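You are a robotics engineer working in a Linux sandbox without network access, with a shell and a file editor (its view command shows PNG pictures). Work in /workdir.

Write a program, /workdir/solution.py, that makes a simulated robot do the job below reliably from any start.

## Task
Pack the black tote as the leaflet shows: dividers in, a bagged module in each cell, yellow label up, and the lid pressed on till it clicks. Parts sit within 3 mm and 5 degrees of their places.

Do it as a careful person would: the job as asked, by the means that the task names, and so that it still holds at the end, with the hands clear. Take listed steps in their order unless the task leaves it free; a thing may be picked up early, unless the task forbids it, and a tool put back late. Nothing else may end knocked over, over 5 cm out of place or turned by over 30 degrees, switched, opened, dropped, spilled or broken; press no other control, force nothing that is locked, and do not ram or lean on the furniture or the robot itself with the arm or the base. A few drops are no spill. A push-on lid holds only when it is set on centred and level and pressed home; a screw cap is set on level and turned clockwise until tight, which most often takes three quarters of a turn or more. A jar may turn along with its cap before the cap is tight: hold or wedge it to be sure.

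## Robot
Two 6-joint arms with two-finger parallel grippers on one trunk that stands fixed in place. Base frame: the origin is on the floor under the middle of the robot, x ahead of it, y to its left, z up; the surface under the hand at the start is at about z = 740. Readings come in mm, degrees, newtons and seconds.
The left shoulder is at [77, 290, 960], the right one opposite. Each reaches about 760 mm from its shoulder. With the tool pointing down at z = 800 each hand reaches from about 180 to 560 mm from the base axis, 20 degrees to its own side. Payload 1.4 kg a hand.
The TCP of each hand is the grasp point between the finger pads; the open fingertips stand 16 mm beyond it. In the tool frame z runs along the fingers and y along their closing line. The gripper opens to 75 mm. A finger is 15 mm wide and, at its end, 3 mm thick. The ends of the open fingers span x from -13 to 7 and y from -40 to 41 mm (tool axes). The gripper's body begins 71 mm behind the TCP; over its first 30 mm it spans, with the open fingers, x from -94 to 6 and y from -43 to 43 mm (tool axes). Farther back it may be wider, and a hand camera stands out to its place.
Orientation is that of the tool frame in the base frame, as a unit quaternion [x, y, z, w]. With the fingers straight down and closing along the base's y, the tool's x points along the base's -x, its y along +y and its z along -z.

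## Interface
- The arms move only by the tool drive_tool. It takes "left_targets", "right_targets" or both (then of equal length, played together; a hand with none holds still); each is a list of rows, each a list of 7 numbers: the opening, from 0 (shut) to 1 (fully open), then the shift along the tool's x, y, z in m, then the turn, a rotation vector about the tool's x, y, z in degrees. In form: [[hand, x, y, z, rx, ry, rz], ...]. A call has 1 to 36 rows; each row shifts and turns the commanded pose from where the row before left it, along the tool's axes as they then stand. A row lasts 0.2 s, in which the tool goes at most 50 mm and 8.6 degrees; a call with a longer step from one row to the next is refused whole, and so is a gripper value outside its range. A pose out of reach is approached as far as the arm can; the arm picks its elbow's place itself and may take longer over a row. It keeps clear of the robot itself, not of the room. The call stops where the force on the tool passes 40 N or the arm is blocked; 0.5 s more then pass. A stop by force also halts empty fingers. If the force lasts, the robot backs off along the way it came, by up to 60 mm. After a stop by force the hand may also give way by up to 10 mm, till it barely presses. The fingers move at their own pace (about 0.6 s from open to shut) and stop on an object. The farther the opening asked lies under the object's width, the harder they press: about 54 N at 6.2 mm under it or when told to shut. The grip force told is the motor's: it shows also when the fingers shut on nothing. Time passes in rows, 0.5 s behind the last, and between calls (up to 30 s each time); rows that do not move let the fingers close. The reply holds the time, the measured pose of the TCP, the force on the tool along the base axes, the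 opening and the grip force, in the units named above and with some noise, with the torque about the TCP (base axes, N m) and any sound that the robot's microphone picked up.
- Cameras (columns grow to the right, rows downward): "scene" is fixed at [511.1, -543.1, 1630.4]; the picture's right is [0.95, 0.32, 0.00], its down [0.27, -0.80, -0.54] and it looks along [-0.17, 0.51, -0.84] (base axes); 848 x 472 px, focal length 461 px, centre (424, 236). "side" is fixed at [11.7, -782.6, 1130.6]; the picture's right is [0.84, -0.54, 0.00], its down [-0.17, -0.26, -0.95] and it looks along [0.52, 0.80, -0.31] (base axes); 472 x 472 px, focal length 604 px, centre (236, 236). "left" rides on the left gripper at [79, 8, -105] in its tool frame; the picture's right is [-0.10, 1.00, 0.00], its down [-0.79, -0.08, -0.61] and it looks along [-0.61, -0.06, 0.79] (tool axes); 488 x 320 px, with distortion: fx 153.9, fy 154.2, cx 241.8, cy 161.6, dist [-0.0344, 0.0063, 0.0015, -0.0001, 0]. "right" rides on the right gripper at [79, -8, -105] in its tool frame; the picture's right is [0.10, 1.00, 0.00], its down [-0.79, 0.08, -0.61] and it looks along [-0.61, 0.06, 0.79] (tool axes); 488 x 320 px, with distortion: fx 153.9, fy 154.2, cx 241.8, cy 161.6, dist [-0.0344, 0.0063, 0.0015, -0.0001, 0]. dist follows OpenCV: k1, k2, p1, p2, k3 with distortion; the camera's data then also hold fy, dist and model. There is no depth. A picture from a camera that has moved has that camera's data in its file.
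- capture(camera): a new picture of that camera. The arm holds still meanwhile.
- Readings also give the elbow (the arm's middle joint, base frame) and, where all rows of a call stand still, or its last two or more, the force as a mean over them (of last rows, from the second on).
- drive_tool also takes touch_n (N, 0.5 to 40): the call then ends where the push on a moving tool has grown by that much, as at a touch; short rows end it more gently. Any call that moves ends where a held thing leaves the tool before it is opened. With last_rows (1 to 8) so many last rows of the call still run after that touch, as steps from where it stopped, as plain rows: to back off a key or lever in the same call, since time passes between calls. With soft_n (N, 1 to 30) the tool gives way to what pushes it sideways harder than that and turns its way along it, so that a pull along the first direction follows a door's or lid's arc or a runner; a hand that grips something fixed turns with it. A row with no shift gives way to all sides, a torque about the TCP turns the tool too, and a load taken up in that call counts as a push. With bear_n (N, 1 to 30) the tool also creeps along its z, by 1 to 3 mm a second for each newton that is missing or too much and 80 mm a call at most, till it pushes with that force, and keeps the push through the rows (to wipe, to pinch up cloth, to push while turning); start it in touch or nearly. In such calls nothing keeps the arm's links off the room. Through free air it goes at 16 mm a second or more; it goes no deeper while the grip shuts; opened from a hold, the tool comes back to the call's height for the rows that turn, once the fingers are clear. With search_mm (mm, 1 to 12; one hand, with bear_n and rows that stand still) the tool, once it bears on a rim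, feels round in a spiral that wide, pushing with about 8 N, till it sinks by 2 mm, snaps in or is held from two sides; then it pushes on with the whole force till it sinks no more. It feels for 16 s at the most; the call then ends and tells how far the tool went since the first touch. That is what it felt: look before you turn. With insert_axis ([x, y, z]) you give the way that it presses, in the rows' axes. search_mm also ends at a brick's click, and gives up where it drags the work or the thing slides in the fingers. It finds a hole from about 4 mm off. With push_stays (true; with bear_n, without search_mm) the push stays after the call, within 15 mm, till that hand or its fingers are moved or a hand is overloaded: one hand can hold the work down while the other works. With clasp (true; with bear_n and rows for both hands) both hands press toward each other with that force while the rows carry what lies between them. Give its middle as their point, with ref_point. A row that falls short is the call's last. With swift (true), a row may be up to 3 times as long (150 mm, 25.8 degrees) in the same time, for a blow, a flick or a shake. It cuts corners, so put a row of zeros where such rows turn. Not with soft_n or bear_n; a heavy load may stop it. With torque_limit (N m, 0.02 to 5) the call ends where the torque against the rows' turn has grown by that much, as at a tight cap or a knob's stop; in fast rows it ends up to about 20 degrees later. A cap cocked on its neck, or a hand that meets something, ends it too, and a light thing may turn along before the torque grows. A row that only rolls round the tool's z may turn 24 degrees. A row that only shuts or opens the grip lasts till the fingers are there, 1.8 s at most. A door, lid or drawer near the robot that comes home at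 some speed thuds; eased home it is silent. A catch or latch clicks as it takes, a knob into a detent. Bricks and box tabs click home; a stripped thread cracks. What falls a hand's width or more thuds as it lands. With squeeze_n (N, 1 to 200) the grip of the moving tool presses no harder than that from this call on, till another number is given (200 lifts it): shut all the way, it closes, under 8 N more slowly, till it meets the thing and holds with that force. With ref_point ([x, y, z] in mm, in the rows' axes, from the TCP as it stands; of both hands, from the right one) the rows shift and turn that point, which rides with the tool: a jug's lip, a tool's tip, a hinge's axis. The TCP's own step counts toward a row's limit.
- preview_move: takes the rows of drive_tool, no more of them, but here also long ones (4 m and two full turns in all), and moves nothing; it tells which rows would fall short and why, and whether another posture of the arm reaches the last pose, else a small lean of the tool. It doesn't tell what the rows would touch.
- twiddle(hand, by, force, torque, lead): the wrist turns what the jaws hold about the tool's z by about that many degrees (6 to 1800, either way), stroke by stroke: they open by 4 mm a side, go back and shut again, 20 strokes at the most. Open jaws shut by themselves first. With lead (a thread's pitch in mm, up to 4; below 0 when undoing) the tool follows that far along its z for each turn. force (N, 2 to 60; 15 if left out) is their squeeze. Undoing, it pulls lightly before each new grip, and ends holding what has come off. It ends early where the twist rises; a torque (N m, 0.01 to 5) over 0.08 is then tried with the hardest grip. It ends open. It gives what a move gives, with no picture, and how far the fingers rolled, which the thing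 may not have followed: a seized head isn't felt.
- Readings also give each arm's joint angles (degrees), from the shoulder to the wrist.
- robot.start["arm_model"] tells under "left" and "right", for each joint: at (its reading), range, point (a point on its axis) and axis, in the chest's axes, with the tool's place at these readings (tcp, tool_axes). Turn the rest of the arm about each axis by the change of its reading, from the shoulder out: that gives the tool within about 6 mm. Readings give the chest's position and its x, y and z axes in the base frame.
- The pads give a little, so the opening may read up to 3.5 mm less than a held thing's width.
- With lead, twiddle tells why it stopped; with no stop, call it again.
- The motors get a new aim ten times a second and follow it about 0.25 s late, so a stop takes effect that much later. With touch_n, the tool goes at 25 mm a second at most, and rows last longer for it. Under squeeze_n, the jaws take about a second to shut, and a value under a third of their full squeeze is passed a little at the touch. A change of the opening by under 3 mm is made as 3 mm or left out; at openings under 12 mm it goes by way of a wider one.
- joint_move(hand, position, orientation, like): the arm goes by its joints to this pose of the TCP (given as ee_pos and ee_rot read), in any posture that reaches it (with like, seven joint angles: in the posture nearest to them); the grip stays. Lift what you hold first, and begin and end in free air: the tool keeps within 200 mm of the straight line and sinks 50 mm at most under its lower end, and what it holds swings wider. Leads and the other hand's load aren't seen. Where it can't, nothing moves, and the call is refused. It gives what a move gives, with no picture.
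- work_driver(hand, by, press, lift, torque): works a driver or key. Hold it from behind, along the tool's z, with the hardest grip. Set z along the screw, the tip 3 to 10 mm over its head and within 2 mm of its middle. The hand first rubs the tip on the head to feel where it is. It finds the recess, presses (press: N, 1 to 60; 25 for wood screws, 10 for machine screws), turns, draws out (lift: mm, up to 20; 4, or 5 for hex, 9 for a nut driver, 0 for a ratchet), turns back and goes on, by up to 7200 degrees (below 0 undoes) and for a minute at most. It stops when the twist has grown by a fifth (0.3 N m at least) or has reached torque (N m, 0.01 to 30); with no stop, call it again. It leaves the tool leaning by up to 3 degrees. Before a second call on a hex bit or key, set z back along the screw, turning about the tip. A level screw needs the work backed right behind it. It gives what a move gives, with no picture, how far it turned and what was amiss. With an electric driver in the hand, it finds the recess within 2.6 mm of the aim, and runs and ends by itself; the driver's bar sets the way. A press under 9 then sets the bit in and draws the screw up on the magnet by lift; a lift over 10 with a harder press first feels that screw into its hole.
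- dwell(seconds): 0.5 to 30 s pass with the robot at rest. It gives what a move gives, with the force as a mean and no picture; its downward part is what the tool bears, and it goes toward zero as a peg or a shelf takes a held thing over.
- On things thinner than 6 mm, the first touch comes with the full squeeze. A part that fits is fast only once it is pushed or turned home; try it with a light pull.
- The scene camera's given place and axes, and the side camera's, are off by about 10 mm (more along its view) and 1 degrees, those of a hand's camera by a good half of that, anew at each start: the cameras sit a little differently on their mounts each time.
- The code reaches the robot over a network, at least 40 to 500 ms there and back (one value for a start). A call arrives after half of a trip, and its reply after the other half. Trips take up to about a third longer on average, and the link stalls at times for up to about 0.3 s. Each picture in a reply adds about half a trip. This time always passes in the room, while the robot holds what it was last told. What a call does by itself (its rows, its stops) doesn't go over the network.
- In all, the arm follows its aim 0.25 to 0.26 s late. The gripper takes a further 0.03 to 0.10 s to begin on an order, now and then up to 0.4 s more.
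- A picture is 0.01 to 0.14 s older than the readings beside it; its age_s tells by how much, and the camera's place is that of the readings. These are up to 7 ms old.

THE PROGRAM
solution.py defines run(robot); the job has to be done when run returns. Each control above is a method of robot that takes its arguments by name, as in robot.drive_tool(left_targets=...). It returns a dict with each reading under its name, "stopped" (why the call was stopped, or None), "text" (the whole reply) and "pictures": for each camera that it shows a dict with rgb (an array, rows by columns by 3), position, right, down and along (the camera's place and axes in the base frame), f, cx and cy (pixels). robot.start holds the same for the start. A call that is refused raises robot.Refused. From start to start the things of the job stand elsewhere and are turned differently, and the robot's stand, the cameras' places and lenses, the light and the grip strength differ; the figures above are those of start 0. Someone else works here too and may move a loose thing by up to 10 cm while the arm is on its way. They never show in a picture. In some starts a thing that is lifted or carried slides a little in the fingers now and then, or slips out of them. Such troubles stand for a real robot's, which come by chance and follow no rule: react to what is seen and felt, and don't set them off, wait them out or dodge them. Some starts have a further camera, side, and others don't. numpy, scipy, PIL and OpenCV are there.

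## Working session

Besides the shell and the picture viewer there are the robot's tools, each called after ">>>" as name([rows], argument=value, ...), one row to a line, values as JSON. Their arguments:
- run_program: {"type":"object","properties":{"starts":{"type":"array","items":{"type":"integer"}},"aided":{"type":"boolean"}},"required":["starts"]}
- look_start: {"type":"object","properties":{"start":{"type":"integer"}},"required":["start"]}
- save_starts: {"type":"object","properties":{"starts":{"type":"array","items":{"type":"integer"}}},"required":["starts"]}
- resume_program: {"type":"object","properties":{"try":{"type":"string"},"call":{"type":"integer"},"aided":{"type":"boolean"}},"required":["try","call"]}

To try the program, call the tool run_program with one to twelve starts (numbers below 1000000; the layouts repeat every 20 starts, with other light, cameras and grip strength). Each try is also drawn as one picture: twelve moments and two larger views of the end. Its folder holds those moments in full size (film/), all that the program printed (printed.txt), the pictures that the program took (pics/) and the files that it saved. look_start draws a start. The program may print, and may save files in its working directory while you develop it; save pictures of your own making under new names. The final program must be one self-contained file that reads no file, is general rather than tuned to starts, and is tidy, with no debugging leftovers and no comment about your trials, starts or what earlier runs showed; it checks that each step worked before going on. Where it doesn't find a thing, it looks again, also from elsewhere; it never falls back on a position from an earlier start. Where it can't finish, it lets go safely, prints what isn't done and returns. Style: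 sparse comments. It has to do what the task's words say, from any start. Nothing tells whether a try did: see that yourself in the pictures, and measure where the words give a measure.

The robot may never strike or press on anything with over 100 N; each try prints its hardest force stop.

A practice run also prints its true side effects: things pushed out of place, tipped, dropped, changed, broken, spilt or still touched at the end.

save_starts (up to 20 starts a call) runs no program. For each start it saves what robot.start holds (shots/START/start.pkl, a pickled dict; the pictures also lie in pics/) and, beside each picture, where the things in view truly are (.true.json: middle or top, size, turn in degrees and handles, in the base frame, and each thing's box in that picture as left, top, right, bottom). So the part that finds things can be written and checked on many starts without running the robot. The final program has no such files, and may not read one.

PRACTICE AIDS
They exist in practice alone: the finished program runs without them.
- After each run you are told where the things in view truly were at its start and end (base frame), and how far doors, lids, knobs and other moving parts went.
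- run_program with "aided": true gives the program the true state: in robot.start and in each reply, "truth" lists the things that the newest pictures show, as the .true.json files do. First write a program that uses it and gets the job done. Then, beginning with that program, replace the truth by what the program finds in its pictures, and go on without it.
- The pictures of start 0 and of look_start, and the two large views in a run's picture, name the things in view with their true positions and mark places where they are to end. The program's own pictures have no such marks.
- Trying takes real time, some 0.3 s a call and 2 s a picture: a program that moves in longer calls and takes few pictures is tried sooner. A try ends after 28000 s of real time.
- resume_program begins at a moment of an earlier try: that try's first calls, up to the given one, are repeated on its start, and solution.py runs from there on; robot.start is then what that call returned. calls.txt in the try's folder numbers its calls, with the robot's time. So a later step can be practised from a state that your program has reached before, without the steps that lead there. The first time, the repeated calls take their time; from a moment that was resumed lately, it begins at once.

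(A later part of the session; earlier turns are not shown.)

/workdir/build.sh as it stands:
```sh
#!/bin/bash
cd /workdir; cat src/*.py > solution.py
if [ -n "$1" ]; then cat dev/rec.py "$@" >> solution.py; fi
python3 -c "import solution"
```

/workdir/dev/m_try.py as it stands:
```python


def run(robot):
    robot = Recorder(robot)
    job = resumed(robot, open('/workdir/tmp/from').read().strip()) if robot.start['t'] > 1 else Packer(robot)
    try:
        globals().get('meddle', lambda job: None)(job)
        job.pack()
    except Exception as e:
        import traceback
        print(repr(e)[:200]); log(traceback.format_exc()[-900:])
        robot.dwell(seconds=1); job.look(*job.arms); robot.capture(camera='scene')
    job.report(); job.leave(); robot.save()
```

```bash
cd /workdir && python3 dev/drops.py runs/032* -v | head -70; cat dev/drops.py
```

```text
start66 57 l [46.5 44.5] esterr [0.2 0.1] at release [-0.5  0.5] h 24.0 tilt 0.0 drop [0. 0.] end [-0.5  0.5] end esterr [2.3 0.3] (58, 67)
start66 71 r [15.5 44.5] esterr [-0.2 -0.1] at release [ 0.5 -0.5] h 11.0 tilt 0.0 drop [0. 0.] end [ 0.5 -0.5] end esterr [-0.  0.] (66, 69)
start66 83 r [-15.5  44.5] esterr [ 0.3 -0.2] at release [-0.5  0.5] h 15.0 tilt 1.0 drop [0. 0.] end [-0.5  0.5] end esterr [0.5 0.6] (72, 81)
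start66 97 r [-46.5  44.5] esterr [0.1 0.4] at release [0.5 0.5] h 27.0 tilt 0.0 drop [0. 0.] end [0.5 0.5] end esterr [0.6 0.2] (80, 91)
start66 109 r [ 46.5 -44.5] esterr [0.8 0.1] at release [-1.5 -0.5] h 26.0 tilt 0.0 drop [0. 0.] end [-1.5 -0.5] end esterr [0.4 0.2] (121, 124)
start66 123 r [ 15.5 -44.5] esterr [0.5 0.4] at release [-0.5 -0.5] h 16.0 tilt 1.0 drop [0. 1.] end [-0.5  0.5] end esterr [0.3 0.1] (78, 85)
start66 135 r [-15.5 -44.5] esterr [0.6 0.5] at release [-0.5 -0.5] h 15.0 tilt 0.0 drop [0. 0.] end [-0.5 -0.5] end esterr [0.5 0.5] (87, 90)
start66 147 r [-46.5 -44.5] esterr [ 0.6 -0.2] at release [-0.5 -0.5] h 22.0 tilt 0.0 drop [0. 0.] end [-0.5 -0.5] end esterr [0.7 0. ] (73, 80)
start69 59 l [46.5 44.5] esterr [-0.5 -0.1] at release [0.5 0.5] h 30.0 tilt 1.0 drop [-1.  0.] end [-0.5  0.5] end esterr [-0.3 -0.6] (120, 128)
start69 81 r [15.5 44.5] esterr [ 0.1 -0.2] at release [ 0.5 -0.5] h 27.0 tilt 0.0 drop [0. 0.] end [ 0.5 -0.5] end esterr [0.9 0.2] (72, 102)
start69 95 r [-15.5  44.5] esterr [0.5 0. ] at release [-0.5  0.5] h 13.0 tilt 0.0 drop [0. 0.] end [-0.5  0.5] end esterr [1.3 0.9] (53, 56)
start69 111 r [-46.5  44.5] esterr [0.3 0.1] at release [-0.5  0.5] h 24.0 tilt 1.0 drop [-1.  1.] end [-1.5  1.5] end esterr [1.2 0.1] (62, 63)
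start69 125 r [ 46.5 -44.5] esterr [0.8 0.4] at release [-0.5 -1.5] h 24.0 tilt 0.0 drop [0. 0.] end [-0.5 -1.5] end esterr [1.6 0.1] (50, 57)
start69 139 r [ 15.5 -44.5] esterr [ 0.5 -0. ] at release [-0.5 -0.5] h 11.0 tilt 1.0 drop [-1.  1.] end [-1.5  0.5] end esterr [0.9 0.8] (54, 56)
start69 153 r [-15.5 -44.5] esterr [0.5 0. ] at release [-0.5  0.5] h 11.0 tilt 1.0 drop [-1.  0.] end [-1.5  0.5] end esterr [ 0.3 -0.1] (88, 96)
start69 167 r [-46.5 -44.5] esterr [ 0.3 -0.1] at release [-0.5 -0.5] h 26.0 tilt 0.0 drop [0. 0.] end [-0.5 -0.5] end esterr [ 1.1 -0.5] (83, 87)
start74 60 r [46.5 44.5] esterr [ 0.6 -0.7] at release [-0.5  0.5] h 27.0 tilt 0.0 drop [-1.  0.] end [-1.5  0.5] end esterr [0.1 0.7] (83, 87)
start74 72 r [15.5 44.5] esterr [0.  0.4] at release [-0.5 -0.5] h 13.0 tilt 0.0 drop [1. 1.] end [0.5 0.5] end esterr [-0.5 -0.2] (84, 88)
start74 86 r [-15.5  44.5] esterr [ 0.  -0.7] at release [-0.5  0.5] h 13.0 tilt 0.0 drop [0. 0.] end [-0.5  0.5] end esterr [-0.3 -0.6] (72, 83)
start74 100 r [-46.5  44.5] esterr [0.2 0.2] at release [-0.5  0.5] h 24.0 tilt 1.0 drop [1. 1.] end [0.5 1.5] end esterr [-0.5 -0.3] (60, 63)
start74 116 r [ 46.5 -44.5] esterr [ 1.1 -0.4] at release [-1.5 -0.5] h 26.0 tilt 1.0 drop [1. 0.] end [-0.5 -0.5] end esterr [ 0.3 -0.3] (109, 110)
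start74 132 r [ 15.5 -44.5] esterr [ 0.  -0.4] at release [0.5 0.5] h 15.0 tilt 0.0 drop [ 0. -1.] end [ 0.5 -0.5] end esterr [ 0.9 -0. ] (90, 93)
start74 146 r [-15.5 -44.5] esterr [ 0.2 -0.7] at release [-0.5  0.5] h 14.0 tilt 0.0 drop [0. 0.] end [-0.5  0.5] end esterr [-0.1 -0.5] (75, 83)
start74 158 r [-46.5 -44.5] esterr [-0.3 -0.5] at release [0.5 0.5] h 24.0 tilt 0.0 drop [-1.  0.] end [-0.5  0.5] end esterr [-0.5 -0.6] (55, 59)
start77 59 r [46.5 44.5] esterr [-0.3 -0.4] at release [-3.5  1.5] h 26.0 tilt 7.0 drop [5. 0.] end [1.5 1.5] end esterr [ 0.2 -0.7] (60, 66)
start77 73 r [15.5 44.5] esterr [ 0.7 -0. ] at release [-0.5 -0.5] h 20.0 tilt 0.0 drop [-1.  0.] end [-1.5 -0.5] end esterr [ 0.9 -0.1] (53, 57)
start77 87 r [-15.5  44.5] esterr [ 0.8 -1.1] at release [-1.5  1.5] h 22.0 tilt 1.0 drop [0. 0.] end [-1.5  1.5] end esterr [ 0.1 -0.5] (85, 88)
start77 99 r [-46.5  44.5] esterr [-0.3  1.2] at release [ 0.5 -0.5] h 26.0 tilt 1.0 drop [0. 0.] end [ 0.5 -0.5] end esterr [0.6 1.3] (84, 86)
start77 115 r [ 46.5 -44.5] esterr [-0.1  0.3] at release [-3.5 -0.5] h 18.0 tilt 6.0 drop [5. 0.] end [ 1.5 -0.5] end esterr [ 0.4 -0.4] (42, 46)
start77 131 r [ 15.5 -44.5] esterr [ 0.4 -0.1] at release [-0.5 -0.5] h 16.0 tilt 1.0 drop [0. 0.] end [-0.5 -0.5] end esterr [-0.2  0.2] (64, 66)
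start77 145 r [-15.5 -44.5] esterr [ 0.7 -0.2] at release [-0.5  0.5] h 13.0 tilt 1.0 drop [0. 0.] end [-0.5  0.5] end esterr [0.2 0.4] (76, 79)
start77 159 r [-46.5 -44.5] esterr [0.3 0.7] at release [-0.5 -1.5] h 27.0 tilt 0.0 drop [0. 0.] end [-0.5 -1.5] end esterr [0.4 0.7] (34, 35)
start88 55 l [46.5 44.5] esterr [-0.1 -0.3] at release [0.5 0.5] h 23.0 tilt 0.0 drop [0. 0.] end [0.5 0.5] end esterr [ 0.  -0.1] (80, 81)
start88 69 r [15.5 44.5] esterr [ 0.2 -0.8] at release [-0.5  0.5] h 12.0 tilt 0.0 drop [0. 0.] end [-0.5  0.5] end esterr [-0.2 -0.1] (53, 62)
start88 81 r [-15.5  44.5] esterr [ 0.9 -0.2] at release [-0.5  0.5] h 14.0 tilt 0.0 drop [1. 0.] end [0.5 0.5] end esterr [-0.3 -0. ] (82, 86)
start88 95 r [-46.5  44.5] esterr [-0.1 -0.8] at release [0.5 1.5] h 24.0 tilt 0.0 drop [0. 0.] end [0.5 1.5] end esterr [-0.3 -0.5] (50, 54)
start88 111 r [ 46.5 -44.5] esterr [ 0.1 -0.4] at release [-0.5 -0.5] h 29.0 tilt 0.0 drop [-1.  0.] end [-1.5 -0.5] end esterr [ 0.5 -0.5] (113, 117)
start88 125 r [ 15.5 -44.5] esterr [ 0.1 -0.5] at release [-0.5  0.5] h 17.0 tilt 1.0 drop [ 1. -1.] end [ 0.5 -0.5] end esterr [ 0.8 -0. ] (91, 105)
start88 137 r [-15.5 -44.5] esterr [ 0.7 -0.8] at release [-0.5  0.5] h 16.0 tilt 1.0 drop [0. 0.] end [-0.5  0.5] end esterr [ 0.5 -0.2] (80, 82)
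start88 151 r [-46.5 -44.5] esterr [0.6 0.9] at release [-0.5 -1.5] h 29.0 tilt 0.0 drop [0. 0.] end [-0.5 -1.5] end esterr [-0.4  0.7] (49, 51)
start97 79 r [46.5 44.5] esterr [-0.1  0.8] at release [-3.5 -0.5] h 30.0 tilt 7.0 drop [6. 0.] end [ 2.5 -0.5] end esterr [2.9 0.8] (47, 58)
start97 95 r [15.5 44.5] esterr [-0.7  0.5] at release [ 0.5 -0.5] h 25.0 tilt 0.0 drop [0. 0.] end [ 0.5 -0.5] end esterr [-0.1  0.3] (42, 46)
start97 107 r [-15.5  44.5] esterr [ 0.8 -0.4] at release [-0.5  0.5] h 22.0 tilt 1.0 drop [0. 0.] end [-0.5  0.5] end esterr [0.7 0.4] (66, 69)
start97 123 r [-46.5  44.5] esterr [-0.9  0.4] at release [0.5 0.5] h 27.0 tilt 1.0 drop [0. 0.] end [0.5 0.5] end esterr [0.2 0.1] (76, 80)
start97 135 r [ 46.5 -44.5] esterr [-0.6  0.3] at release [-2.5 -0.5] h 16.0 tilt 6.0 drop [2. 0.] end [-0.5 -0.5] end esterr [-0.4  0.1] (46, 50)
start97 149 r [ 15.5 -44.5] esterr [-0.5  0.5] at release [ 0.5 -0.5] h 30.0 tilt 0.0 drop [0. 0.] end [ 0.5 -0.5] end esterr [0.  0.8] (80, 100)
start97 161 r [-15.5 -44.5] esterr [-0.5 -1.2] at release [0.5 0.5] h 14.0 tilt 1.0 drop [-1.  1.] end [-0.5  1.5] end esterr [0.2 0.2] (70, 71)
start97 173 r [-46.5 -44.5] esterr [0.2 0.2] at release [-0.5 -0.5] h 18.0 tilt 0.0 drop [0. 0.] end [-0.5 -0.5] end esterr [-0.1  0.3] (38, 41)
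inner 24 (outward +) esterr, at release, drop, end, end esterr
 mean [-0.19 -0.01  0.21  0.04  0.04  0.    0.25  0.04  0.01 -0.05 16.46] 
 std  [0.48 0.53 0.54 0.58 0.54 0.5  0.72 0.64 0.57 0.42 5.1 ]
outer 24 (outward +) esterr, at release, drop, end, end esterr
 mean [ 0.05  0.   -0.67  0.58  0.71  0.08  0.04  0.67  0.2   0.05 24.88] 
 std  [0.49 0.51 1.31 0.57 1.88 0.28 1.   0.62 0.94 0.51 3.54]
"""drops.py runs: for each module (lengthwise, lateral; base axes y, x): true offset before opening, after, and the estimates"""
import sys; sys.path.insert(0,'/workdir/dev')
from lib import *
rows=[]
for key in [a for a in sys.argv[1:] if a!='-v']:
    run=key.split('/')[-1]; F=Fake(run); TR=pickle.load(open(f'/workdir/runs/{run}/trace.pkl','rb'))
    tote=None; prev=None
    for i,(a,b) in enumerate(zip(TR,TR[1:])):
        held=[x for x in a['things'] if x[2] and x[0]>8]
        if not held or any(x[2] for x in b['things']): continue
        k=held[0][0]; hand=held[0][2]
        def true(n):
            tr=F.L[n][1].get('truth',[]); T=[x for x in b['things'] if x[0]==k][0][1]
            m=[x for x in tr if 'module' in x['name']]; t=[x for x in tr if 'black tote' in x['name']]
            if not m or not t: return None
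            x=min(m,key=lambda x:np.linalg.norm((x['centre']-T[:3,3])[:2])); return np.r_[np.array(x['centre'])-t[0]['centre'],x.get('tilt',0)]
        def est(t):
            g=lambda k:[x for x in t['things'] if x[0]==k][0]
            tt=g(1)[1]; d=apply(inv(tt)@g(k)[1],[0,0,29]); s=np.sign(tt[1,0]); return np.array([-s*d[1],s*d[0]]),g(k)[3]
        opens=[n for n in range(a['call'],b['call']) if F.L[n][0][0]=='drive_tool' and F.L[n][0][1].get(hand+'_targets',[[0]])[0][0]>0.1]
        if not opens or true(opens[0]-1) is None or true(opens[0]+1) is None or true(a['call']) is None and true(a['call']-1) is None: continue
        t0=true(a['call']) if true(a['call']) is not None else true(a['call']-1)
        t1,t2=true(opens[0]-1),true(opens[0]+1); seat=np.array([(np.floor(t2[0]/31)+.5)*31,44.5*np.sign(t2[1])])
        j=i+2 if i+2<len(TR) and TR[i+2]['call']==b['call']+1 else i+1
        e=est(TR[j]); sg=np.sign(seat)
        row=np.r_[est(a)[0]-t0[:2],t1[:2]-seat,t2[:2]-t1[:2],t2[:2]-seat,e[0]-t2[:2],t1[2]+1,abs(seat[0])>20]; rows.append(np.r_[row[:10]*np.tile(sg,5),row[10:]])
        if '-v' in sys.argv or np.linalg.norm(row[6:8])>2.6: print(run[4:],i,hand[0],seat,'esterr',row[:2].round(1),'at release',row[2:4],'h',row[10],'tilt',t1[3],'drop',row[4:6],'end',row[6:8],'end esterr',row[8:10].round(1),e[1])
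R=np.array(rows)
for nm,m in (('inner',R[:,11]==0),('outer',R[:,11]==1)):
    print(nm,m.sum(),'(outward +) esterr, at release, drop, end, end esterr\n mean',R[m,:11].mean(0),'\n std ',R[m,:11].std(0))
```

```bash
cd /workdir && cat src/g_scene.py src/h_planning.py
```

```text
# ---------------------------------------------------------------- what is where

STANDING, LEANING, LOOSE = (1, 1, 0.2, 0.4, 0.1, 0.8), (1, 1, 0.2, 2.5, 0.1, 0.6), (1, 1, 1, 1, 1, 1)


class Part(Thing):
    """A thing to be packed: how deep, where along it and how hard it is gripped, how far it may drop into its seat, and its play there."""

    def __init__(self, name, solids, size, depth, offsets, squeeze, drop, play, **where):
        super().__init__(name, solids, **where)
        self.size, self.play = np.array(size, float), np.array(play, float)
        self.length, self.thickness, self.height = size
        self.depth, self.offsets, self.squeeze, self.drop = depth, offsets, squeeze, drop
        self.colour, self.middle = solids[0].colour, shift(z=self.height / 2)
        self.slots, self.last_seen = np.zeros((0, 3)), None

    @property
    def centre(self):
        return (self.T @ self.middle)[:3, 3]


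class Scene:
    def __init__(self, robot):
        self.belief = Belief()
        self.arms = [Arm(robot, hand, self.belief) for hand in SIDE]
        self.arms[0].other, self.arms[1].other = self.arms[::-1]
        self.nest = Thing('nest', NEST, leeway=np.zeros(6))
        self.tote = Thing('tote', TOTE, self.nest)
        self.lid = Part('lid', LID, (192, 12, 37), 20, (0,), 200, 0, (1, 1, 0.5, 0.5, 0.3, 1))
        self.card_holder, self.bag_holder = Thing('divider holder', CARD_HOLDER), Thing('bag holder', BAG_HOLDER)
        self.short, *self.longs = [
            Part(name, card(length), (length, 3, 52), 18, (0, -28, 28, -45, 45, -62, 62)[:count], 200, 2, (0.8, 0.4, 0.2, 0.5, 0.1, 0.25),
                 parent=self.card_holder, place=shift(0, y - 0.2, 6) @ turn(x=lean), leeway=LEANING)
            for name, length, count, y, lean in [('short divider', 119, 5, -54, 3.7)] + [('long divider', 177, 7, y, -3) for y in (-18, 18, 54)]]
        self.short.slots = corners((-31, 0, 31), (0,), (36, 44))
        for part in self.longs:
            part.slots = corners((0,), (0,), (6, 12, 18))
        self.modules = [Part('module', MODULE, (78, 21, 58), 12, (0, -13, 13, -25, 25), 40, 21, (1.5, 1.5, 0.2, 0.4, 0.2, 2),
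                             parent=self.bag_holder, place=shift(x, y, 5), leeway=STANDING)
                        for x in (-52, 52) for y in (-81, -27, 27, 81)]
        self.all = [self.nest, self.tote, self.lid, self.card_holder, self.short, *self.longs, self.bag_holder, *self.modules]
        self.colours = {self.lid: 'blue', self.nest: 'black', self.card_holder: 'card', self.bag_holder: 'bag'}

    @property
    def known(self):
        return [thing for thing in self.all if thing in self.belief.members]

    @property
    def top(self):
        """The height of the highest thing on the table."""
        standing = [thing for thing in self.known if not isinstance(thing.parent, Arm)]
        return max([RIM] + [apply(thing.T, solid.points)[:, 2].max() for thing in standing for solid in thing.solids[:2]])

    @property
    def surroundings(self):
        """The table, the leaflet behind the tote and the rack beside it."""
        return Thing(solids=SURROUNDINGS, place=shift(*self.nest.T[:3, 3]))

    def contents(self, base):
        inside = [thing for thing in self.all if thing.parent is base]
        return inside + [thing for holder in inside for thing in self.contents(holder)]

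    def filled(self, part, place):
        """Whether a part like this one is known to be at a place."""
        return any(other.name == part.name and np.linalg.norm(other.centre - (place @ part.middle)[:3, 3]) < 10 for other in self.known)

    def put(self, thing, parent, place, sigma):
        thing.parent, thing.place = parent, place
        self.belief.add(thing, sigma)

    def lodge(self, part, parent, place, leeway, doubt=1.0):
        if isinstance(part.parent, Arm):
            part.parent.held = None
        part.leeway, part.last_seen = np.array(leeway, float), None
        self.put(part, parent, place, doubt * part.leeway)

    def take(self, part, arm, grasp, width):
        """The fingers have shut on a part. It is free to slide along them; a thick one that was met askew may stay so."""
        x, _, z, roll, pitch, yaw = twist(inv(arm.T) @ part.T @ grasp)
        place, skew = pose((x, 0, z), (0, pitch, 0)) @ inv(grasp), 0.3 + np.hypot(roll, yaw) * min(width / 50, 0.5)
        self.lodge(part, arm, place, lever(shift(z=-10) @ place) * [2, 0.1, 2, skew, 2, skew])
        arm.held, arm.width = part, width

    def lose(self, part):
        self.lodge(part, None, part.T, LOOSE)
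        part.last_seen = part.centre[:2]
        self.belief.drop(part)

    def forget(self, thing):
        for member in {thing, *self.contents(thing)} & set(self.belief.members):
            self.belief.drop(member)

    def fit(self, views, fitted, others=None):
        fingers = [view.camera.parent.fingers for view in views]
        things = list(dict.fromkeys(fingers + fitted + (self.known if others is None else others)))
        return self.belief.fit([*zip(views, fingers), *itertools.product(views, fitted)], things)

    def correct(self, views):
        for view in views if self.known else ():
            self.belief.align(view, self.known)
        return self.belief.save(), self.fit(views, self.known)

    def read(self, views):
        """Corrects all known things by these pictures, except those that they do not bear out."""
        for thing in self.known:
            self.belief.fade(thing, 1.0, 0.15 * thing.leeway)
        start = self.belief.save()
        prior, found = self.correct(views)
        doubtful = [view for view in views if found[view][1] > 20 and share(found[view]) < 0.6]
        if doubtful:
            first = self.belief.save()
            self.belief.restore(start)
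            for view in doubtful:
                self.belief.fade(view.camera.parent.sag, 1.0, 4 * Arm.SAG)
            wider, again = self.correct(views)
            log('doubt', *[(tuple(found[view]), tuple(again[view])) for view in doubtful])  # dev
            if sum(share(again[view]) - share(found[view]) for view in doubtful) > 0.1:
                prior, found = wider, again
            else:
                self.belief.restore(first)
        for part in [arm.held for arm in self.arms if arm.held]:
            unmoved, slid = self.belief.save(), self.slid(views, part, 14 if share(found[part]) > 0.4 else 36)
            if np.abs(twist(inv(part.place) @ slid)).max() > 1.5:
                before = part.place  # dev
                self.belief.restore(prior)
                self.put(part, part.parent, slid, part.leeway)
                wider, again = self.belief.save(), self.fit(views, self.known)
                met, shown = again[part] - found[part]
                if min(met, 2 * met - shown) > 7 + 0.07 * found[part][1]:
                    log('slid', twist(inv(before) @ part.place), tuple(found[part]), tuple(again[part]))  # dev
                    prior, found = wider, again
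                else:
                    self.belief.restore(unmoved)
        sound = [thing for thing in self.known if share(found[thing]) > 0.3]
        if any(found[thing][0] > 5 for thing in self.known if thing not in sound):
            self.belief.restore(prior)
            found.update(self.fit(views, sound))
        return found

    def slid(self, views, part, span):
        """The place between the fingers that suits a held part best."""
        place, axes, guesses = part.place, part.parent.T[:3, :3], []
        steps = np.arange(-span, span + 0.1, 1 if span < 20 else 1.5)
        for angle in (0, *[sign * size for size in (2, 4, 7, 10, 14, 18, 22, 27, 32, 38, 44, 50) if size < 2 * span for sign in (1, -1)]):
            part.place = turn(y=angle) @ place
            score, best = best_shift(views, part, self.known, corners(steps, (0,), steps) @ axes.T, 1.5)
            guesses.append((score - 0.001 * abs(angle), shift(*best @ axes) @ part.place))
        part.place = place
        return max(guesses, key=lambda guess: guess[0])[1]

    def landed(self, views, part):
        """Finds a part, which may have settled anywhere in its play, near its assumed place in the tote."""
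        axes = part.T[:3, :3]
        if part in self.modules:
            shifts, doubt = corners((0,), np.arange(-4, 4.1, 0.5), (0,)), part.play
        else:
            shifts, doubt = corners((0,), (0,), np.arange(-1, 9)), np.maximum(part.play, (0, 0, 1.5, 0, 0.7, 0))
        self.put(part, self.tote, part.place @ shift(*best_shift(views, part, self.known, shifts @ axes.T, 1.5)[1] @ axes), doubt)
        return self.fit(views, self.known)

    def retrieve(self, views, part, spot, span):
        """Looks for a part that may lie in any way, in kept views from several sides. Tells whether it was found."""
        others, outcomes = self.known, []
        for view in views:
            self.belief.add(view.camera, 1.5 * Arm.SAG)
        saved = self.belief.save()
        for place in stray_poses(views, part, [self.surroundings, *others], spot, span):
            for _ in range(2):
                self.put(part, None, place, 5 * part.leeway)
                (met, shown), place = self.belief.fit([(view, part) for view in views], [part, *others])[part], part.T
                self.belief.restore(saved)
            slots = sum(np.sum(1 - view.sample(view.maps['card'], view.project(apply(place, part.slots)), 1.0)) for view in views)
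            log('lying', part.name, met, shown, slots, part.centre, part.T[2, :3])  # dev
            possible = part.centre[2] > TABLE - 4 and (part is not self.lid or place[2, 2] > 0) and not self.filled(part, place)
            if possible and met > max(50, 0.5 * shown):
                outcomes.append((shown - 2 * met - 4 * slots, place))
        for view in views:
            self.belief.drop(view.camera)
        if outcomes:
            self.lay(part, min(outcomes, key=cheapest)[1])
        return bool(outcomes)

    def lay(self, part, place):
        """Enters a loose part. One that seems to lie nearly flat on a free patch of the table does so exactly."""
        flat, points = squared(place @ part.middle) @ inv(part.middle), skin(part.solids[0], 100)[0]
        drop, upright = apply(flat, points)[:, 2].min() - TABLE, np.abs(flat[2, :3]).round()
        if np.abs(place[2, :3]).max() > 0.99 and drop < 7 and clearance(apply(shift(z=1.5 - drop) @ flat, points), self.known) > -1:
            self.lodge(part, None, shift(z=-drop) @ flat, np.r_[1 - upright, upright], 2)
        else:
            self.lodge(part, None, place, LOOSE, 2)

    def search(self, view, base, yaws=np.arange(0, 360, 7.5)):
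        """Looks for a thing, with all that stands in it, anywhere in a picture. Gives its likeliest spot, if any."""
        inside, others = self.contents(base), self.known
        group = Thing('', base.solids + [solid for thing in inside for solid in moved(thing.solids, inv(base.T) @ thing.T)], base)
        colour = self.colours[base]
        points = np.vstack([solid.points for solid in group.solids if solid.colour == colour])
        middle, radius = points.mean(0), np.sqrt(points[:, :2].var(0).sum())
        spots = patches(view, colour, TABLE + middle[2], max(40, 0.75 * radius), others, 2)
        steps, saved, guesses, outcomes = np.arange(-55, 56, 5), self.belief.save(), [], []
        for spot in spots:
            for yaw in yaws:
                base.place = shift(*spot) @ turn(z=yaw) @ shift(*-middle)
                score, best = best_shift([view], group, [group, *others], corners(steps, steps, (0,)), 5)
                guesses.append((score, shift(*best) @ base.place))
            if max(guess[0] for guess in guesses) > 0.5:
                break
        for _, place in sorted(guesses, key=lambda guess: -guess[0])[:4]:
            self.put(base, None, place, [20, 20, 0, 0, 0, 6])
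            found = self.fit([view], [group], others)[group]
            filled = overlap(view, group, [group], colour)[0]
            framed = (np.abs(view.project(apply(base.T, points)) - view.size / 2) < view.size / 2).all(1).mean()
            outcomes.append((filled * found[0] / (found[1] + 15), framed, apply(base.T, middle), self.belief.save()))
            self.belief.restore(saved)
        if not outcomes:
            return None
        score, framed, spot, state = max(outcomes, key=lambda outcome: outcome[0])
        log('search', base.name, score, framed, spot)  # dev
        if score > 0.45 and framed > 0.95:
            self.belief.restore(state)
            if base is self.nest and base.T[1, 0] < 0:
                self.put(base, None, base.place @ turn(z=180), [10, 10, 0, 0, 0, 3])
            for thing in inside:
                self.belief.add(thing, 0.7 * thing.leeway)
        return spot if score > 0.2 else None


# ---------------------------------------------------------------- grips and routes

LEANS = np.array(sorted(np.arange(-40, 40.1, 0.25), key=abs))
TILTS = np.array([turn(x=angle) for angle in LEANS])
FLIPS = (np.eye(4), turn(z=180))
PITCHES = (-40, -30, -20, -10, 0, 10, 20, 28, 35, 43, 50, 58, 66, 74)
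RELAY = 16  # the cost of a hand-over; a degree of lean at the seat costs 4


class Grip:
    """The tool's pose in a part's frame, and the width between the fingers."""

    def __init__(self, pose, width, cost=0.0):
        self.pose, self.width, self.cost = pose, width, cost
        self.opening = min(width + 21, 75)


def grips(part):
    """Ways to hold a part: by its faces from any edge or, for when it lies flat, by its edges from a face."""
    length, thickness, height = part.size
    sides = [(np.eye(4), height, part.depth, thickness, part.offsets, PITCHES, 0)]
    if part.colour != 'blue':
        few, depths = (-20, 0, 20, 35, 50), {min(part.depth, thickness - 0.4), 8 if thickness < 8 else 12}
        sides += [(turn(y=180), height, part.depth, thickness, part.offsets, few, 1)]
        sides += [(turn(y=angle), length, part.depth, thickness, (0, -12, 12), few, 1) for angle in (90, -90)]
        sides += [(turn(x=angle), thickness, depth, height, part.offsets, few, 4 - 0.2 * depth) for angle in (90, -90) for depth in depths]
    for side, extent, depth, width, offsets, pitches, cost in sides:
        for flip, offset, pitch in itertools.product(FLIPS, offsets, pitches):
            tool = turn(y=-pitch) @ DOWN
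            tip = apply(tool, [(6.7, 0, 16), (-3.2, 0, 16)])[:, 2].min()
            T = part.middle @ side @ flip @ shift(offset, 0, extent / 2 - depth - tip) @ tool
            yield Grip(T, width, cost + 3 * abs(offset) / length + 0.0015 * (pitch - 10) ** 2)


def leaned(arm, place, grasp, pivot=0.0, margin=1.5):
    """The tool's pose for a part at this place, and the least lean about the part's length that brings it in reach."""
    tilts = TILTS.copy()
    tilts[:, :3, 3] = np.reshape(pivot, (-1, 1)) * ([0, 0, 1] - TILTS[:, :3, 2])
    for count in 1, None:
        poses = place @ tilts[:count] @ grasp
        room = np.minimum(arm.margin(poses), margin)
        if room.max() == margin:
            return poses[room.argmax()], abs(LEANS[room.argmax()])
    return poses[room.argmax()], np.inf


@functools.lru_cache(64)
def hand_solids(gap):
    """The hand as it has to be kept clear, with the hollow behind each finger filled."""
    fingers = finger_pair(gap)
    backs = [np.vstack([solid.points[solid.points[:, 0] < 0] for solid in finger]) for finger in (fingers[:5], fingers[5:])]
    return fingers + [Solid(points, '') for points in backs] + CAMERA


@functools.lru_cache(64)
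def hand_points(gap, spacing=3):
    solids = hand_solids(gap) + [box((-94, 6), 50, (-101, -68), '')]
    return np.vstack([np.linspace(a, b, int(np.linalg.norm(b - a) / spacing) + 2) for solid in solids for a, b in solid.ends])


CORE = np.vstack([np.linspace((-44, 0, -240), (-44, 0, -80), 9), np.linspace((-44, 0, -80), (0, 0, 0), 5), (79, 0, -105)])


def room(scene, T, gap, but=None):
    """How far a hand at this pose is from all that stands."""
    standing = [thing for thing in scene.known if thing is not but and not isinstance(thing.parent, Arm)]
    return clearance(apply(T, hand_points(gap)), [scene.surroundings, *standing])


def meeting(giver, given, taken):
    """A pose of a part in the air at which two hands can hold it with these grips, each from its own side."""
    for one, other in (given, taken), (taken, given):
        points = apply(other.pose, hand_points(other.opening, 8))
        if clearance(points, [Thing(solids=hand_solids(one.opening) + PALM, place=one.pose)]) < 8:
            return None
    score = np.zeros(len(MEETINGS))
    for arm, grip in (giver, given), (giver.other, taken):
        poses = MEETINGS @ grip.pose
        outward = (poses @ [0, 0, -200, 1])[:, 1] * arm.side
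        margin = np.minimum(arm.margin(poses), arm.margin(poses @ shift(z=-80)) + 5)
        score += np.minimum(margin - 20, 0) + 0.3 * np.minimum(outward - 120, 0) + 3 * np.minimum(-poses[:, 2, 2] - 0.5, 0)
    return MEETINGS[score.argmax()] if score.max() > -15 else None


MEETINGS = np.array([shift(x, 0, 930) @ pose(rot=rot) for x in (290, 360) for rot in Rotation.random(3000, random_state=0).as_matrix()])


class Planner:
    """Finds the hands and grips that take one of some like parts to a seat with the least lean.

    The first hand opens by so much more than the part's width, keeps so far from all else, and shuns poses that have failed.
    """

    def __init__(self, scene, parts, seat, watcher, failed, spare, least):
        self.scene, self.parts, self.watcher, self.goal = scene, parts, watcher, scene.tote.T @ seat
        self.failed, self.spare, self.least = failed, spare, least
        self.holder = next((arm for arm in scene.arms if arm.held), None)
        self.grips = list(grips(parts[0]))
        self.pickable, self.placeable, self.meeting = map(functools.cache, (self.pickable, self.placeable, meeting))

    def starts(self):
        """Cost, hand and grip, and part, for all that are in reach."""
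        if self.holder:
            yield 0, (self.holder, self.holder.grip_now), self.holder.held
            return
        for arm, grip, part in itertools.product(self.scene.arms, self.grips, self.parts):
            upward = (part.T @ grip.pose)[2]
            if upward[2] < -0.25 and abs(upward[1]) < 0.75:
                T, lean = leaned(arm, shift(z=10) @ part.T, grip.pose, part.height / 2, 3)
                cost = grip.cost + lean * (6 if part.thickness < 8 < 9 * part.T[2, 2] else 1) + 0.3 * (arm is self.watcher)
                cost += 0.5 * (T[1, 3] * arm.side < 0) + 0.2 * (T[1, 0] * arm.side < 0) + 0.001 * np.hypot(*(T - self.goal)[:2, 3])
                cost += sum(max(0, 4 - 0.05 * np.linalg.norm((T - U) * [60, 60, 60, 1])) for other, U in self.failed if other is arm)
                if cost < 60:
                    yield cost, (arm, grip), part

    def ends(self, holds):
        """Cost, hand and grip, and half turns of the part, for all that reach the seat."""
        part, entry = self.parts[0], raised(self.goal, max(RIB_TOP, self.goal[2, 3]))
        for (arm, grip), k in itertools.product(holds, range(2)):
            if grip.pose[2, 3] > part.height - 22 and grip.width == part.thickness:
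                T, lean = leaned(arm, entry @ FLIPS[k], grip.pose, 0, 1 if arm is self.holder else 3)
                if lean < 15:
                    yield 4 * lean + 0.15 * max(0, 45 - arm.joints_for(T)[2]), (arm, grip), k

    def pickable(self, hold, part):
        arm, grip = hold
        T, least = leaned(arm, part.T, grip.pose, part.height / 2)[0], self.least - 4 * (part.thickness < 8 < grip.width)
        return arm is self.holder or all(room(self.scene, T @ shift(z=-back), min(grip.width + self.spare, 75), part) > least for back in (0, 20))

    def placeable(self, hold, k):
        (arm, grip), part = hold, self.parts[0]
        T = leaned(arm, self.goal @ shift(z=part.drop) @ FLIPS[k], grip.pose, 20)[0]
        return room(self.scene, T, grip.width + 5, part) > (-4 if arm is self.holder else 1)

    def first_sound(self, routes):
        for route in sorted(routes, key=cheapest):
            _, part, holds, k = route
            if (self.pickable(holds[0], part) and self.placeable(holds[-1], k)
                    and all(self.meeting(*given, taken[1]) is not None for given, taken in zip(holds, holds[1:]))):
                return route
        return None

    def route(self):
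        """Cost, part, the hands and grips that it passes through, and its half turns at the seat; or None."""
        starts = list(self.starts())
        ends = list(self.ends([*itertools.product(self.scene.arms, self.grips)] + [start[1] for start in starts if self.holder]))
        direct = self.first_sound(
            (first + last + 0.03 * max(0, abs(twist(inv(part.T) @ self.goal @ FLIPS[k])[5]) - 100), part, [start], k)
            for first, start, part in starts for last, end, k in ends if start == end)
        if direct and direct[0] < RELAY or self.parts[0] is self.scene.lid:
            return direct
        starts, ends = self.shortlist(starts, self.pickable), self.shortlist([(c + hold[1].cost, hold, k) for c, hold, k in ends], self.placeable)
        between = [grip for grip in self.grips if grip.pose[2, 2] > -0.4 and grip.cost < 1.7]
        routes = [direct] if direct else []
        for arm in self.scene.arms:
            routes += [(first + last + RELAY, part, [start, end], k)
                       for first, start, part in starts[arm] for last, end, k in ends[arm.other]]
            routes += [(first + last + 2 * RELAY + grip.cost, part, [start, (arm.other, grip), end], k)
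                       for first, start, part in starts[arm][:25] for last, end, k in ends[arm][:25] for grip in between]
        return self.first_sound(routes)

    def shortlist(self, options, sound):
        """For each hand, the cheapest sound option with each grip."""
        kept = {}
        for option in sorted(options, key=cheapest):
            if option[1] not in kept and sound(*option[1:]):
                kept[option[1]] = option
        return {arm: [option for hold, option in kept.items() if hold[0] is arm] for arm in self.scene.arms}
```

```bash
cd /workdir && rm -rf tmp/src_033 && cp -r src tmp/src_033 && ./build.sh dev/m_try.py dev/m_meddle.py && df -h . | tail -1 && du -sh runs
```

```text
/dev/vda        252G  3.3G   78G   5% /
1.7G	runs
```

>>> run_program(starts=[43,44,50,52], aided=true)

```text
start 43: the program ran to its end; ended at 1278 s after 687 calls; force stops 0; side effects: none; picture: runs/033_start43/film.png
truly, at the start (base frame, mm): short divider middle [346.0, 248.0, 772.0], turned -88.0 degrees; long divider middle [385.0, 250.0, 772.0], turned -88.0 degrees; long divider middle [421.0, 251.0, 772.0], turned -88.0 degrees; long divider middle [457.0, 253.0, 772.0], turned -88.0 degrees; bagged module middle [258.0, -309.0, 774.0], turned -82.0 degrees; bagged module middle [311.0, -301.0, 774.0], turned -82.0 degrees; bagged module middle [365.0, -294.0, 774.0], turned -82.0 degrees; bagged module middle [418.0, -286.0, 774.0], turned -82.0 degrees; bagged module middle [273.0, -412.0, 774.0], turned -82.0 degrees; bagged module middle [326.0, -404.0, 774.0], turned -82.0 degrees; bagged module middle [380.0, -397.0, 774.0], turned -82.0 degrees; bagged module middle [433.0, -389.0, 774.0], turned -82.0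 degrees; blue lid middle [247.0, -106.0, 758.0], turned -97.0 degrees; bag holder middle [346.0, -349.0, 747.0], turned -82.0 degrees; black tote middle [430.0, -70.0, 777.0], turned -90.0 degrees; divider holder middle [402.0, 251.0, 751.0], turned -88.0 degrees
truly, at the end (base frame, mm): short divider middle [430.0, -71.0, 773.0], turned 0.0 degrees; long divider middle [385.0, 250.0, 772.0], turned -88.0 degrees; long divider middle [430.0, -70.0, 773.0], turned -90.0 degrees; long divider middle [460.0, -70.0, 773.0], turned -90.0 degrees; bagged module middle [413.0, -26.0, 776.0], turned -90.0 degrees; bagged module middle [311.0, -301.0, 774.0], turned -82.0 degrees; bagged module middle [351.0, -295.0, 769.0], turned -82.0 degrees; bagged module middle [381.0, -290.0, 774.0], turned -82.0 degrees; bagged module middle [273.0, -412.0, 774.0], turned -82.0 degrees; bagged module middle [326.0, -404.0, 774.0], turned -82.0 degrees; bagged module middle [445.0, -26.0, 776.0], turned -90.0 degrees; bagged module middle [445.0, -115.0, 776.0], turned -90.0 degrees; blue lid middle [430.0, -71.0, 821.0], turned -90.0 degrees; bag holder middle [345.0, -349.0, 747.0], turned -82.0 degrees; divider holder middle [402.0, 251.0, 751.0], turned -88.0 degrees; scrap tray middle [345.0, 600.0, 754.0], turned -93.0 degrees
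the short divider slipped out; trying again
the long divider slipped out; trying again
the long divider slipped out; trying again
the module slipped out; trying again
the module is not where it was; trying again
the module slipped out; trying again
the module slipped out; trying again
the lid slipped out; trying again
The tote is packed and its lid has clicked.

start 44: the program ran to its end; ended at 1113 s after 664 calls; force stops 0; side effects: none; picture: runs/033_start44/film.png
truly, at the start (base frame, mm): short divider middle [243.0, 187.0, 772.0], turned -82.0 degrees; long divider middle [282.0, 192.0, 772.0], turned -82.0 degrees; long divider middle [318.0, 197.0, 772.0], turned -82.0 degrees; long divider middle [353.0, 202.0, 772.0], turned -82.0 degrees; bagged module middle [337.0, -261.0, 774.0], turned -85.0 degrees; bagged module middle [391.0, -257.0, 774.0], turned -85.0 degrees; bagged module middle [445.0, -252.0, 774.0], turned -85.0 degrees; bagged module middle [499.0, -248.0, 774.0], turned -85.0 degrees; bagged module middle [345.0, -365.0, 774.0], turned -85.0 degrees; bagged module middle [399.0, -360.0, 774.0], turned -85.0 degrees; bagged module middle [453.0, -356.0, 774.0], turned -85.0 degrees; bagged module middle [507.0, -352.0, 774.0], turned -85.0 degrees; blue lid middle [306.0, -68.0, 758.0], turned -91.0 degrees; divider holder middle [299.0, 195.0, 751.0], turned -82.0 degrees; black tote middle [480.0, -20.0, 777.0], turned -90.0 degrees; bag holder middle [422.0, -306.0, 747.0], turned -85.0 degrees
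truly, at the end (base frame, mm): short divider middle [479.0, -20.0, 773.0], turned 0.0 degrees; long divider middle [282.0, 192.0, 772.0], turned -82.0 degrees; long divider middle [510.0, -20.0, 773.0], turned -90.0 degrees; long divider middle [479.0, -20.0, 773.0], turned -90.0 degrees; bagged module middle [350.0, -258.0, 770.0], turned -85.0 degrees; bagged module middle [400.0, -258.0, 765.0], turned -85.0 degrees; bagged module middle [495.0, -64.0, 776.0], turned -90.0 degrees; bagged module middle [463.0, 24.0, 776.0], turned -90.0 degrees; bagged module middle [345.0, -365.0, 774.0], turned -85.0 degrees; bagged module middle [399.0, -360.0, 774.0], turned -85.0 degrees; bagged module middle [453.0, -356.0, 774.0], turned -85.0 degrees; bagged module middle [495.0, 24.0, 776.0], turned -90.0 degrees; blue lid middle [479.0, -21.0, 821.0], turned -90.0 degrees; divider holder middle [299.0, 195.0, 751.0], turned -82.0 degrees; bag holder middle [422.0, -306.0, 747.0], turned -85.0 degrees; scrap tray middle [395.0, 650.0, 754.0], turned -93.0 degrees
the short divider slipped out; trying again
the long divider slipped out; trying again
the long divider is not seen in its seat; trying again
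the long divider slipped out; trying again
the module slipped out; trying again
the module slipped out; trying again
a module has been knocked; trying again
the module slipped out; trying again
the lid slipped out; trying again
The tote is packed and its lid has clicked.

start 50: the program ran to its end; ended at 1339 s after 787 calls; force stops 0; side effects: none; picture: runs/033_start50/film.png
truly, at the start (base frame, mm): short divider middle [426.0, 304.0, 772.0], turned -54.0 degrees; long divider middle [458.0, 327.0, 772.0], turned -54.0 degrees; long divider middle [487.0, 348.0, 772.0], turned -54.0 degrees; long divider middle [517.0, 369.0, 772.0], turned -54.0 degrees; bagged module middle [350.0, -179.0, 774.0], turned -123.0 degrees; bagged module middle [396.0, -208.0, 774.0], turned -123.0 degrees; bagged module middle [441.0, -237.0, 774.0], turned -123.0 degrees; bagged module middle [487.0, -266.0, 774.0], turned -123.0 degrees; bagged module middle [294.0, -266.0, 774.0], turned -123.0 degrees; bagged module middle [339.0, -295.0, 774.0], turned -123.0 degrees; bagged module middle [385.0, -324.0, 774.0], turned -123.0 degrees; bagged module middle [430.0, -354.0, 774.0], turned -123.0 degrees; blue lid middle [290.0, 29.0, 758.0], turned -88.0 degrees; bag holder middle [390.0, -266.0, 747.0], turned -123.0 degrees; black tote middle [480.0, 30.0, 777.0], turned -90.0 degrees; divider holder middle [472.0, 337.0, 751.0], turned -54.0 degrees
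truly, at the end (base frame, mm): short divider middle [480.0, 31.0, 773.0], turned 180.0 degrees; long divider middle [480.0, 31.0, 773.0], turned -90.0 degrees; long divider middle [511.0, 31.0, 773.0], turned -90.0 degrees; long divider middle [514.0, 367.0, 772.0], turned -54.0 degrees; bagged module middle [494.0, -14.0, 776.0], turned 90.0 degrees; bagged module middle [464.0, 75.0, 776.0], turned -91.0 degrees; bagged module middle [496.0, 75.0, 776.0], turned -90.0 degrees; bagged module middle [486.0, -266.0, 774.0], turned -123.0 degrees; bagged module middle [294.0, -266.0, 774.0], turned -123.0 degrees; bagged module middle [339.0, -295.0, 774.0], turned -123.0 degrees; bagged module middle [385.0, -324.0, 774.0], turned -123.0 degrees; bagged module middle [430.0, -354.0, 774.0], turned -123.0 degrees; blue lid middle [480.0, 31.0, 821.0], turned -90.0 degrees; bag holder middle [390.0, -266.0, 747.0], turned -123.0 degrees; divider holder middle [471.0, 336.0, 751.0], turned -54.0 degrees
the short divider slipped out; trying again
the fingers missed the short divider; trying again
the fingers missed the short divider; trying again
the long divider slipped out; trying again
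the long divider slipped out; trying again
the module slipped out; trying again
the module slipped out; trying again
the module slipped out; trying again
the module does not go in; trying again
the module does not go in; trying again
the lid slipped out; trying again
The tote is packed and its lid has clicked.

start 52: the program ran to its end; ended at 1502 s after 723 calls; force stops 0; side effects: none; picture: runs/033_start52/film.png
truly, at the start (base frame, mm): short divider middle [374.0, 405.0, 772.0], turned -128.0 degrees; long divider middle [405.0, 381.0, 772.0], turned -128.0 degrees; long divider middle [434.0, 359.0, 772.0], turned -128.0 degrees; long divider middle [463.0, 337.0, 772.0], turned -128.0 degrees; bagged module middle [314.0, -217.0, 774.0], turned -71.0 degrees; bagged module middle [366.0, -200.0, 774.0], turned -71.0 degrees; bagged module middle [417.0, -183.0, 774.0], turned -71.0 degrees; bagged module middle [468.0, -165.0, 774.0], turned -71.0 degrees; bagged module middle [348.0, -316.0, 774.0], turned -71.0 degrees; bagged module middle [399.0, -299.0, 774.0], turned -71.0 degrees; bagged module middle [450.0, -281.0, 774.0], turned -71.0 degrees; bagged module middle [501.0, -264.0, 774.0], turned -71.0 degrees; blue lid middle [246.0, 144.0, 758.0], turned -82.0 degrees; black tote middle [430.0, 80.0, 777.0], turned -90.0 degrees; divider holder middle [419.0, 371.0, 751.0], turned -128.0 degrees; bag holder middle [408.0, -241.0, 747.0], turned -71.0 degrees
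truly, at the end (base frame, mm): short divider middle [430.0, 81.0, 773.0], turned 0.0 degrees; long divider middle [462.0, 82.0, 773.0], turned -90.0 degrees; long divider middle [468.0, 306.0, 757.0], turned -158.0 degrees; long divider middle [430.0, 81.0, 773.0], turned -90.0 degrees; bagged module middle [314.0, -218.0, 774.0], turned -71.0 degrees; bagged module middle [447.0, 125.0, 776.0], turned -90.0 degrees; bagged module middle [445.0, 36.0, 776.0], turned 90.0 degrees; bagged module middle [414.0, 126.0, 776.0], turned -90.0 degrees; bagged module middle [348.0, -316.0, 774.0], turned -71.0 degrees; bagged module middle [399.0, -299.0, 774.0], turned -71.0 degrees; bagged module middle [450.0, -281.0, 774.0], turned -71.0 degrees; bagged module middle [501.0, -264.0, 774.0], turned -71.0 degrees; blue lid middle [430.0, 81.0, 821.0], turned -90.0 degrees; divider holder middle [414.0, 366.0, 751.0], turned -134.0 degrees; bag holder middle [408.0, -241.0, 747.0], turned -71.0 degrees; black tote middle [430.0, 81.0, 777.0], turned -90.0 degrees
truly, parts that move: bottom middle spares cabinet drawer slides from 0 (shut) to 125 (open) mm: 0 at the start, 0 to 0 on the way, 0 at the end
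the short divider slipped out; trying again
the long divider slipped out; trying again
the long divider slipped out; trying again
the left arm was stopped on its way; trying again
the long divider slipped out; trying again
a long divider has been knocked; trying again
the module slipped out; trying again
the module slipped out; trying again
the module slipped out; trying again
the lid slipped out; trying again
The tote is packed and its lid has clicked.
```

```bash
cd /workdir && grep -n -B12 -A6 "stopped on its way" runs/033_start52/log.txt | cut -c1-260
```

```text
156-p49 lying long divider 155 232 0.06 [428.0 362.6 752.3] [-0.0 0.6 -0.8]
157-p49 lying long divider 284 380 3.94 [428.9 363.0 750.0] [-0.0 -0.6 0.8]
158-p49 lying long divider 458 466 0.52 [430.4 361.4 766.0] [0.0 0.7 -0.7]
159-p49 lying long divider 484 524 0.00 [430.4 361.4 766.1] [0.0 -0.7 0.7]
160-p49 plan long divider 59.48 (left,[62.0 9.6 26.0],[-89.0 15.7 -15.7]) (right,[-28.0 0.0 51.3],[0.0 -20.0 0.0])
161-p50 at part (119,123) [416.5 372.1 783.5]
162-p51 at part (131,135) [416.4 372.2 784.0]
163-p51 gripped 51.80 12.40 [-0.9 -3.1 0.9] [-2.9 -0.2 -10.0 -37.7 -1.8 -13.4]
164-p51    TEXT 263 left hand out of reach, approached as far as the arm can: row 3 (row 3: joint 4 at its end (1 is at the shoulder); short by 16.0 mm and 2.0 degrees)
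165-p51 plan long divider 16.90 (left,[55.6 1.4 26.0],[-88.8 17.1 -17.1]) (right,[-28.0 0.0 51.3],[0.0 -20.0 0.0])
166-p51    TEXT 264 left hand out of reach, approached as far as the arm can: row 2 (row 2: joint 4 at its end (1 is at the shoulder); short by 28.0 mm and 0.0 degrees)
167-p51    TEXT 265 left hand out of reach, approached as far as the arm can: row 2 (row 2: joint 4 at its end (1 is at the shoulder); short by 21.0 mm and 0.0 degrees)
168:p51 SETBACK the left arm was stopped on its way
169-p51 plan long divider 16.90 (left,[55.6 1.4 26.0],[-88.8 17.1 -17.1]) (right,[-28.0 0.0 51.3],[0.0 -20.0 0.0])
170-p51    TEXT 267 left hand out of reach, approached as far as the arm can: row 1 (row 1: joint 4 at its end (1 is at the shoulder); short by 10.0 mm and 0.0 degrees)
171-p51    TEXT 268 heard: thud | stopped in row 6 (left hand): the held thing left the tool; the commanded pose is now the measured one
172-p51 SETBACK the long divider slipped out
173-p55 lying long divider 368 373 0.05 [456.9 310.9 757.2] [0.2 1.0 -0.0]
174-p55 lying long divider 332 361 2.00 [456.9 310.7 757.6] [0.2 -1.0 0.0]
```

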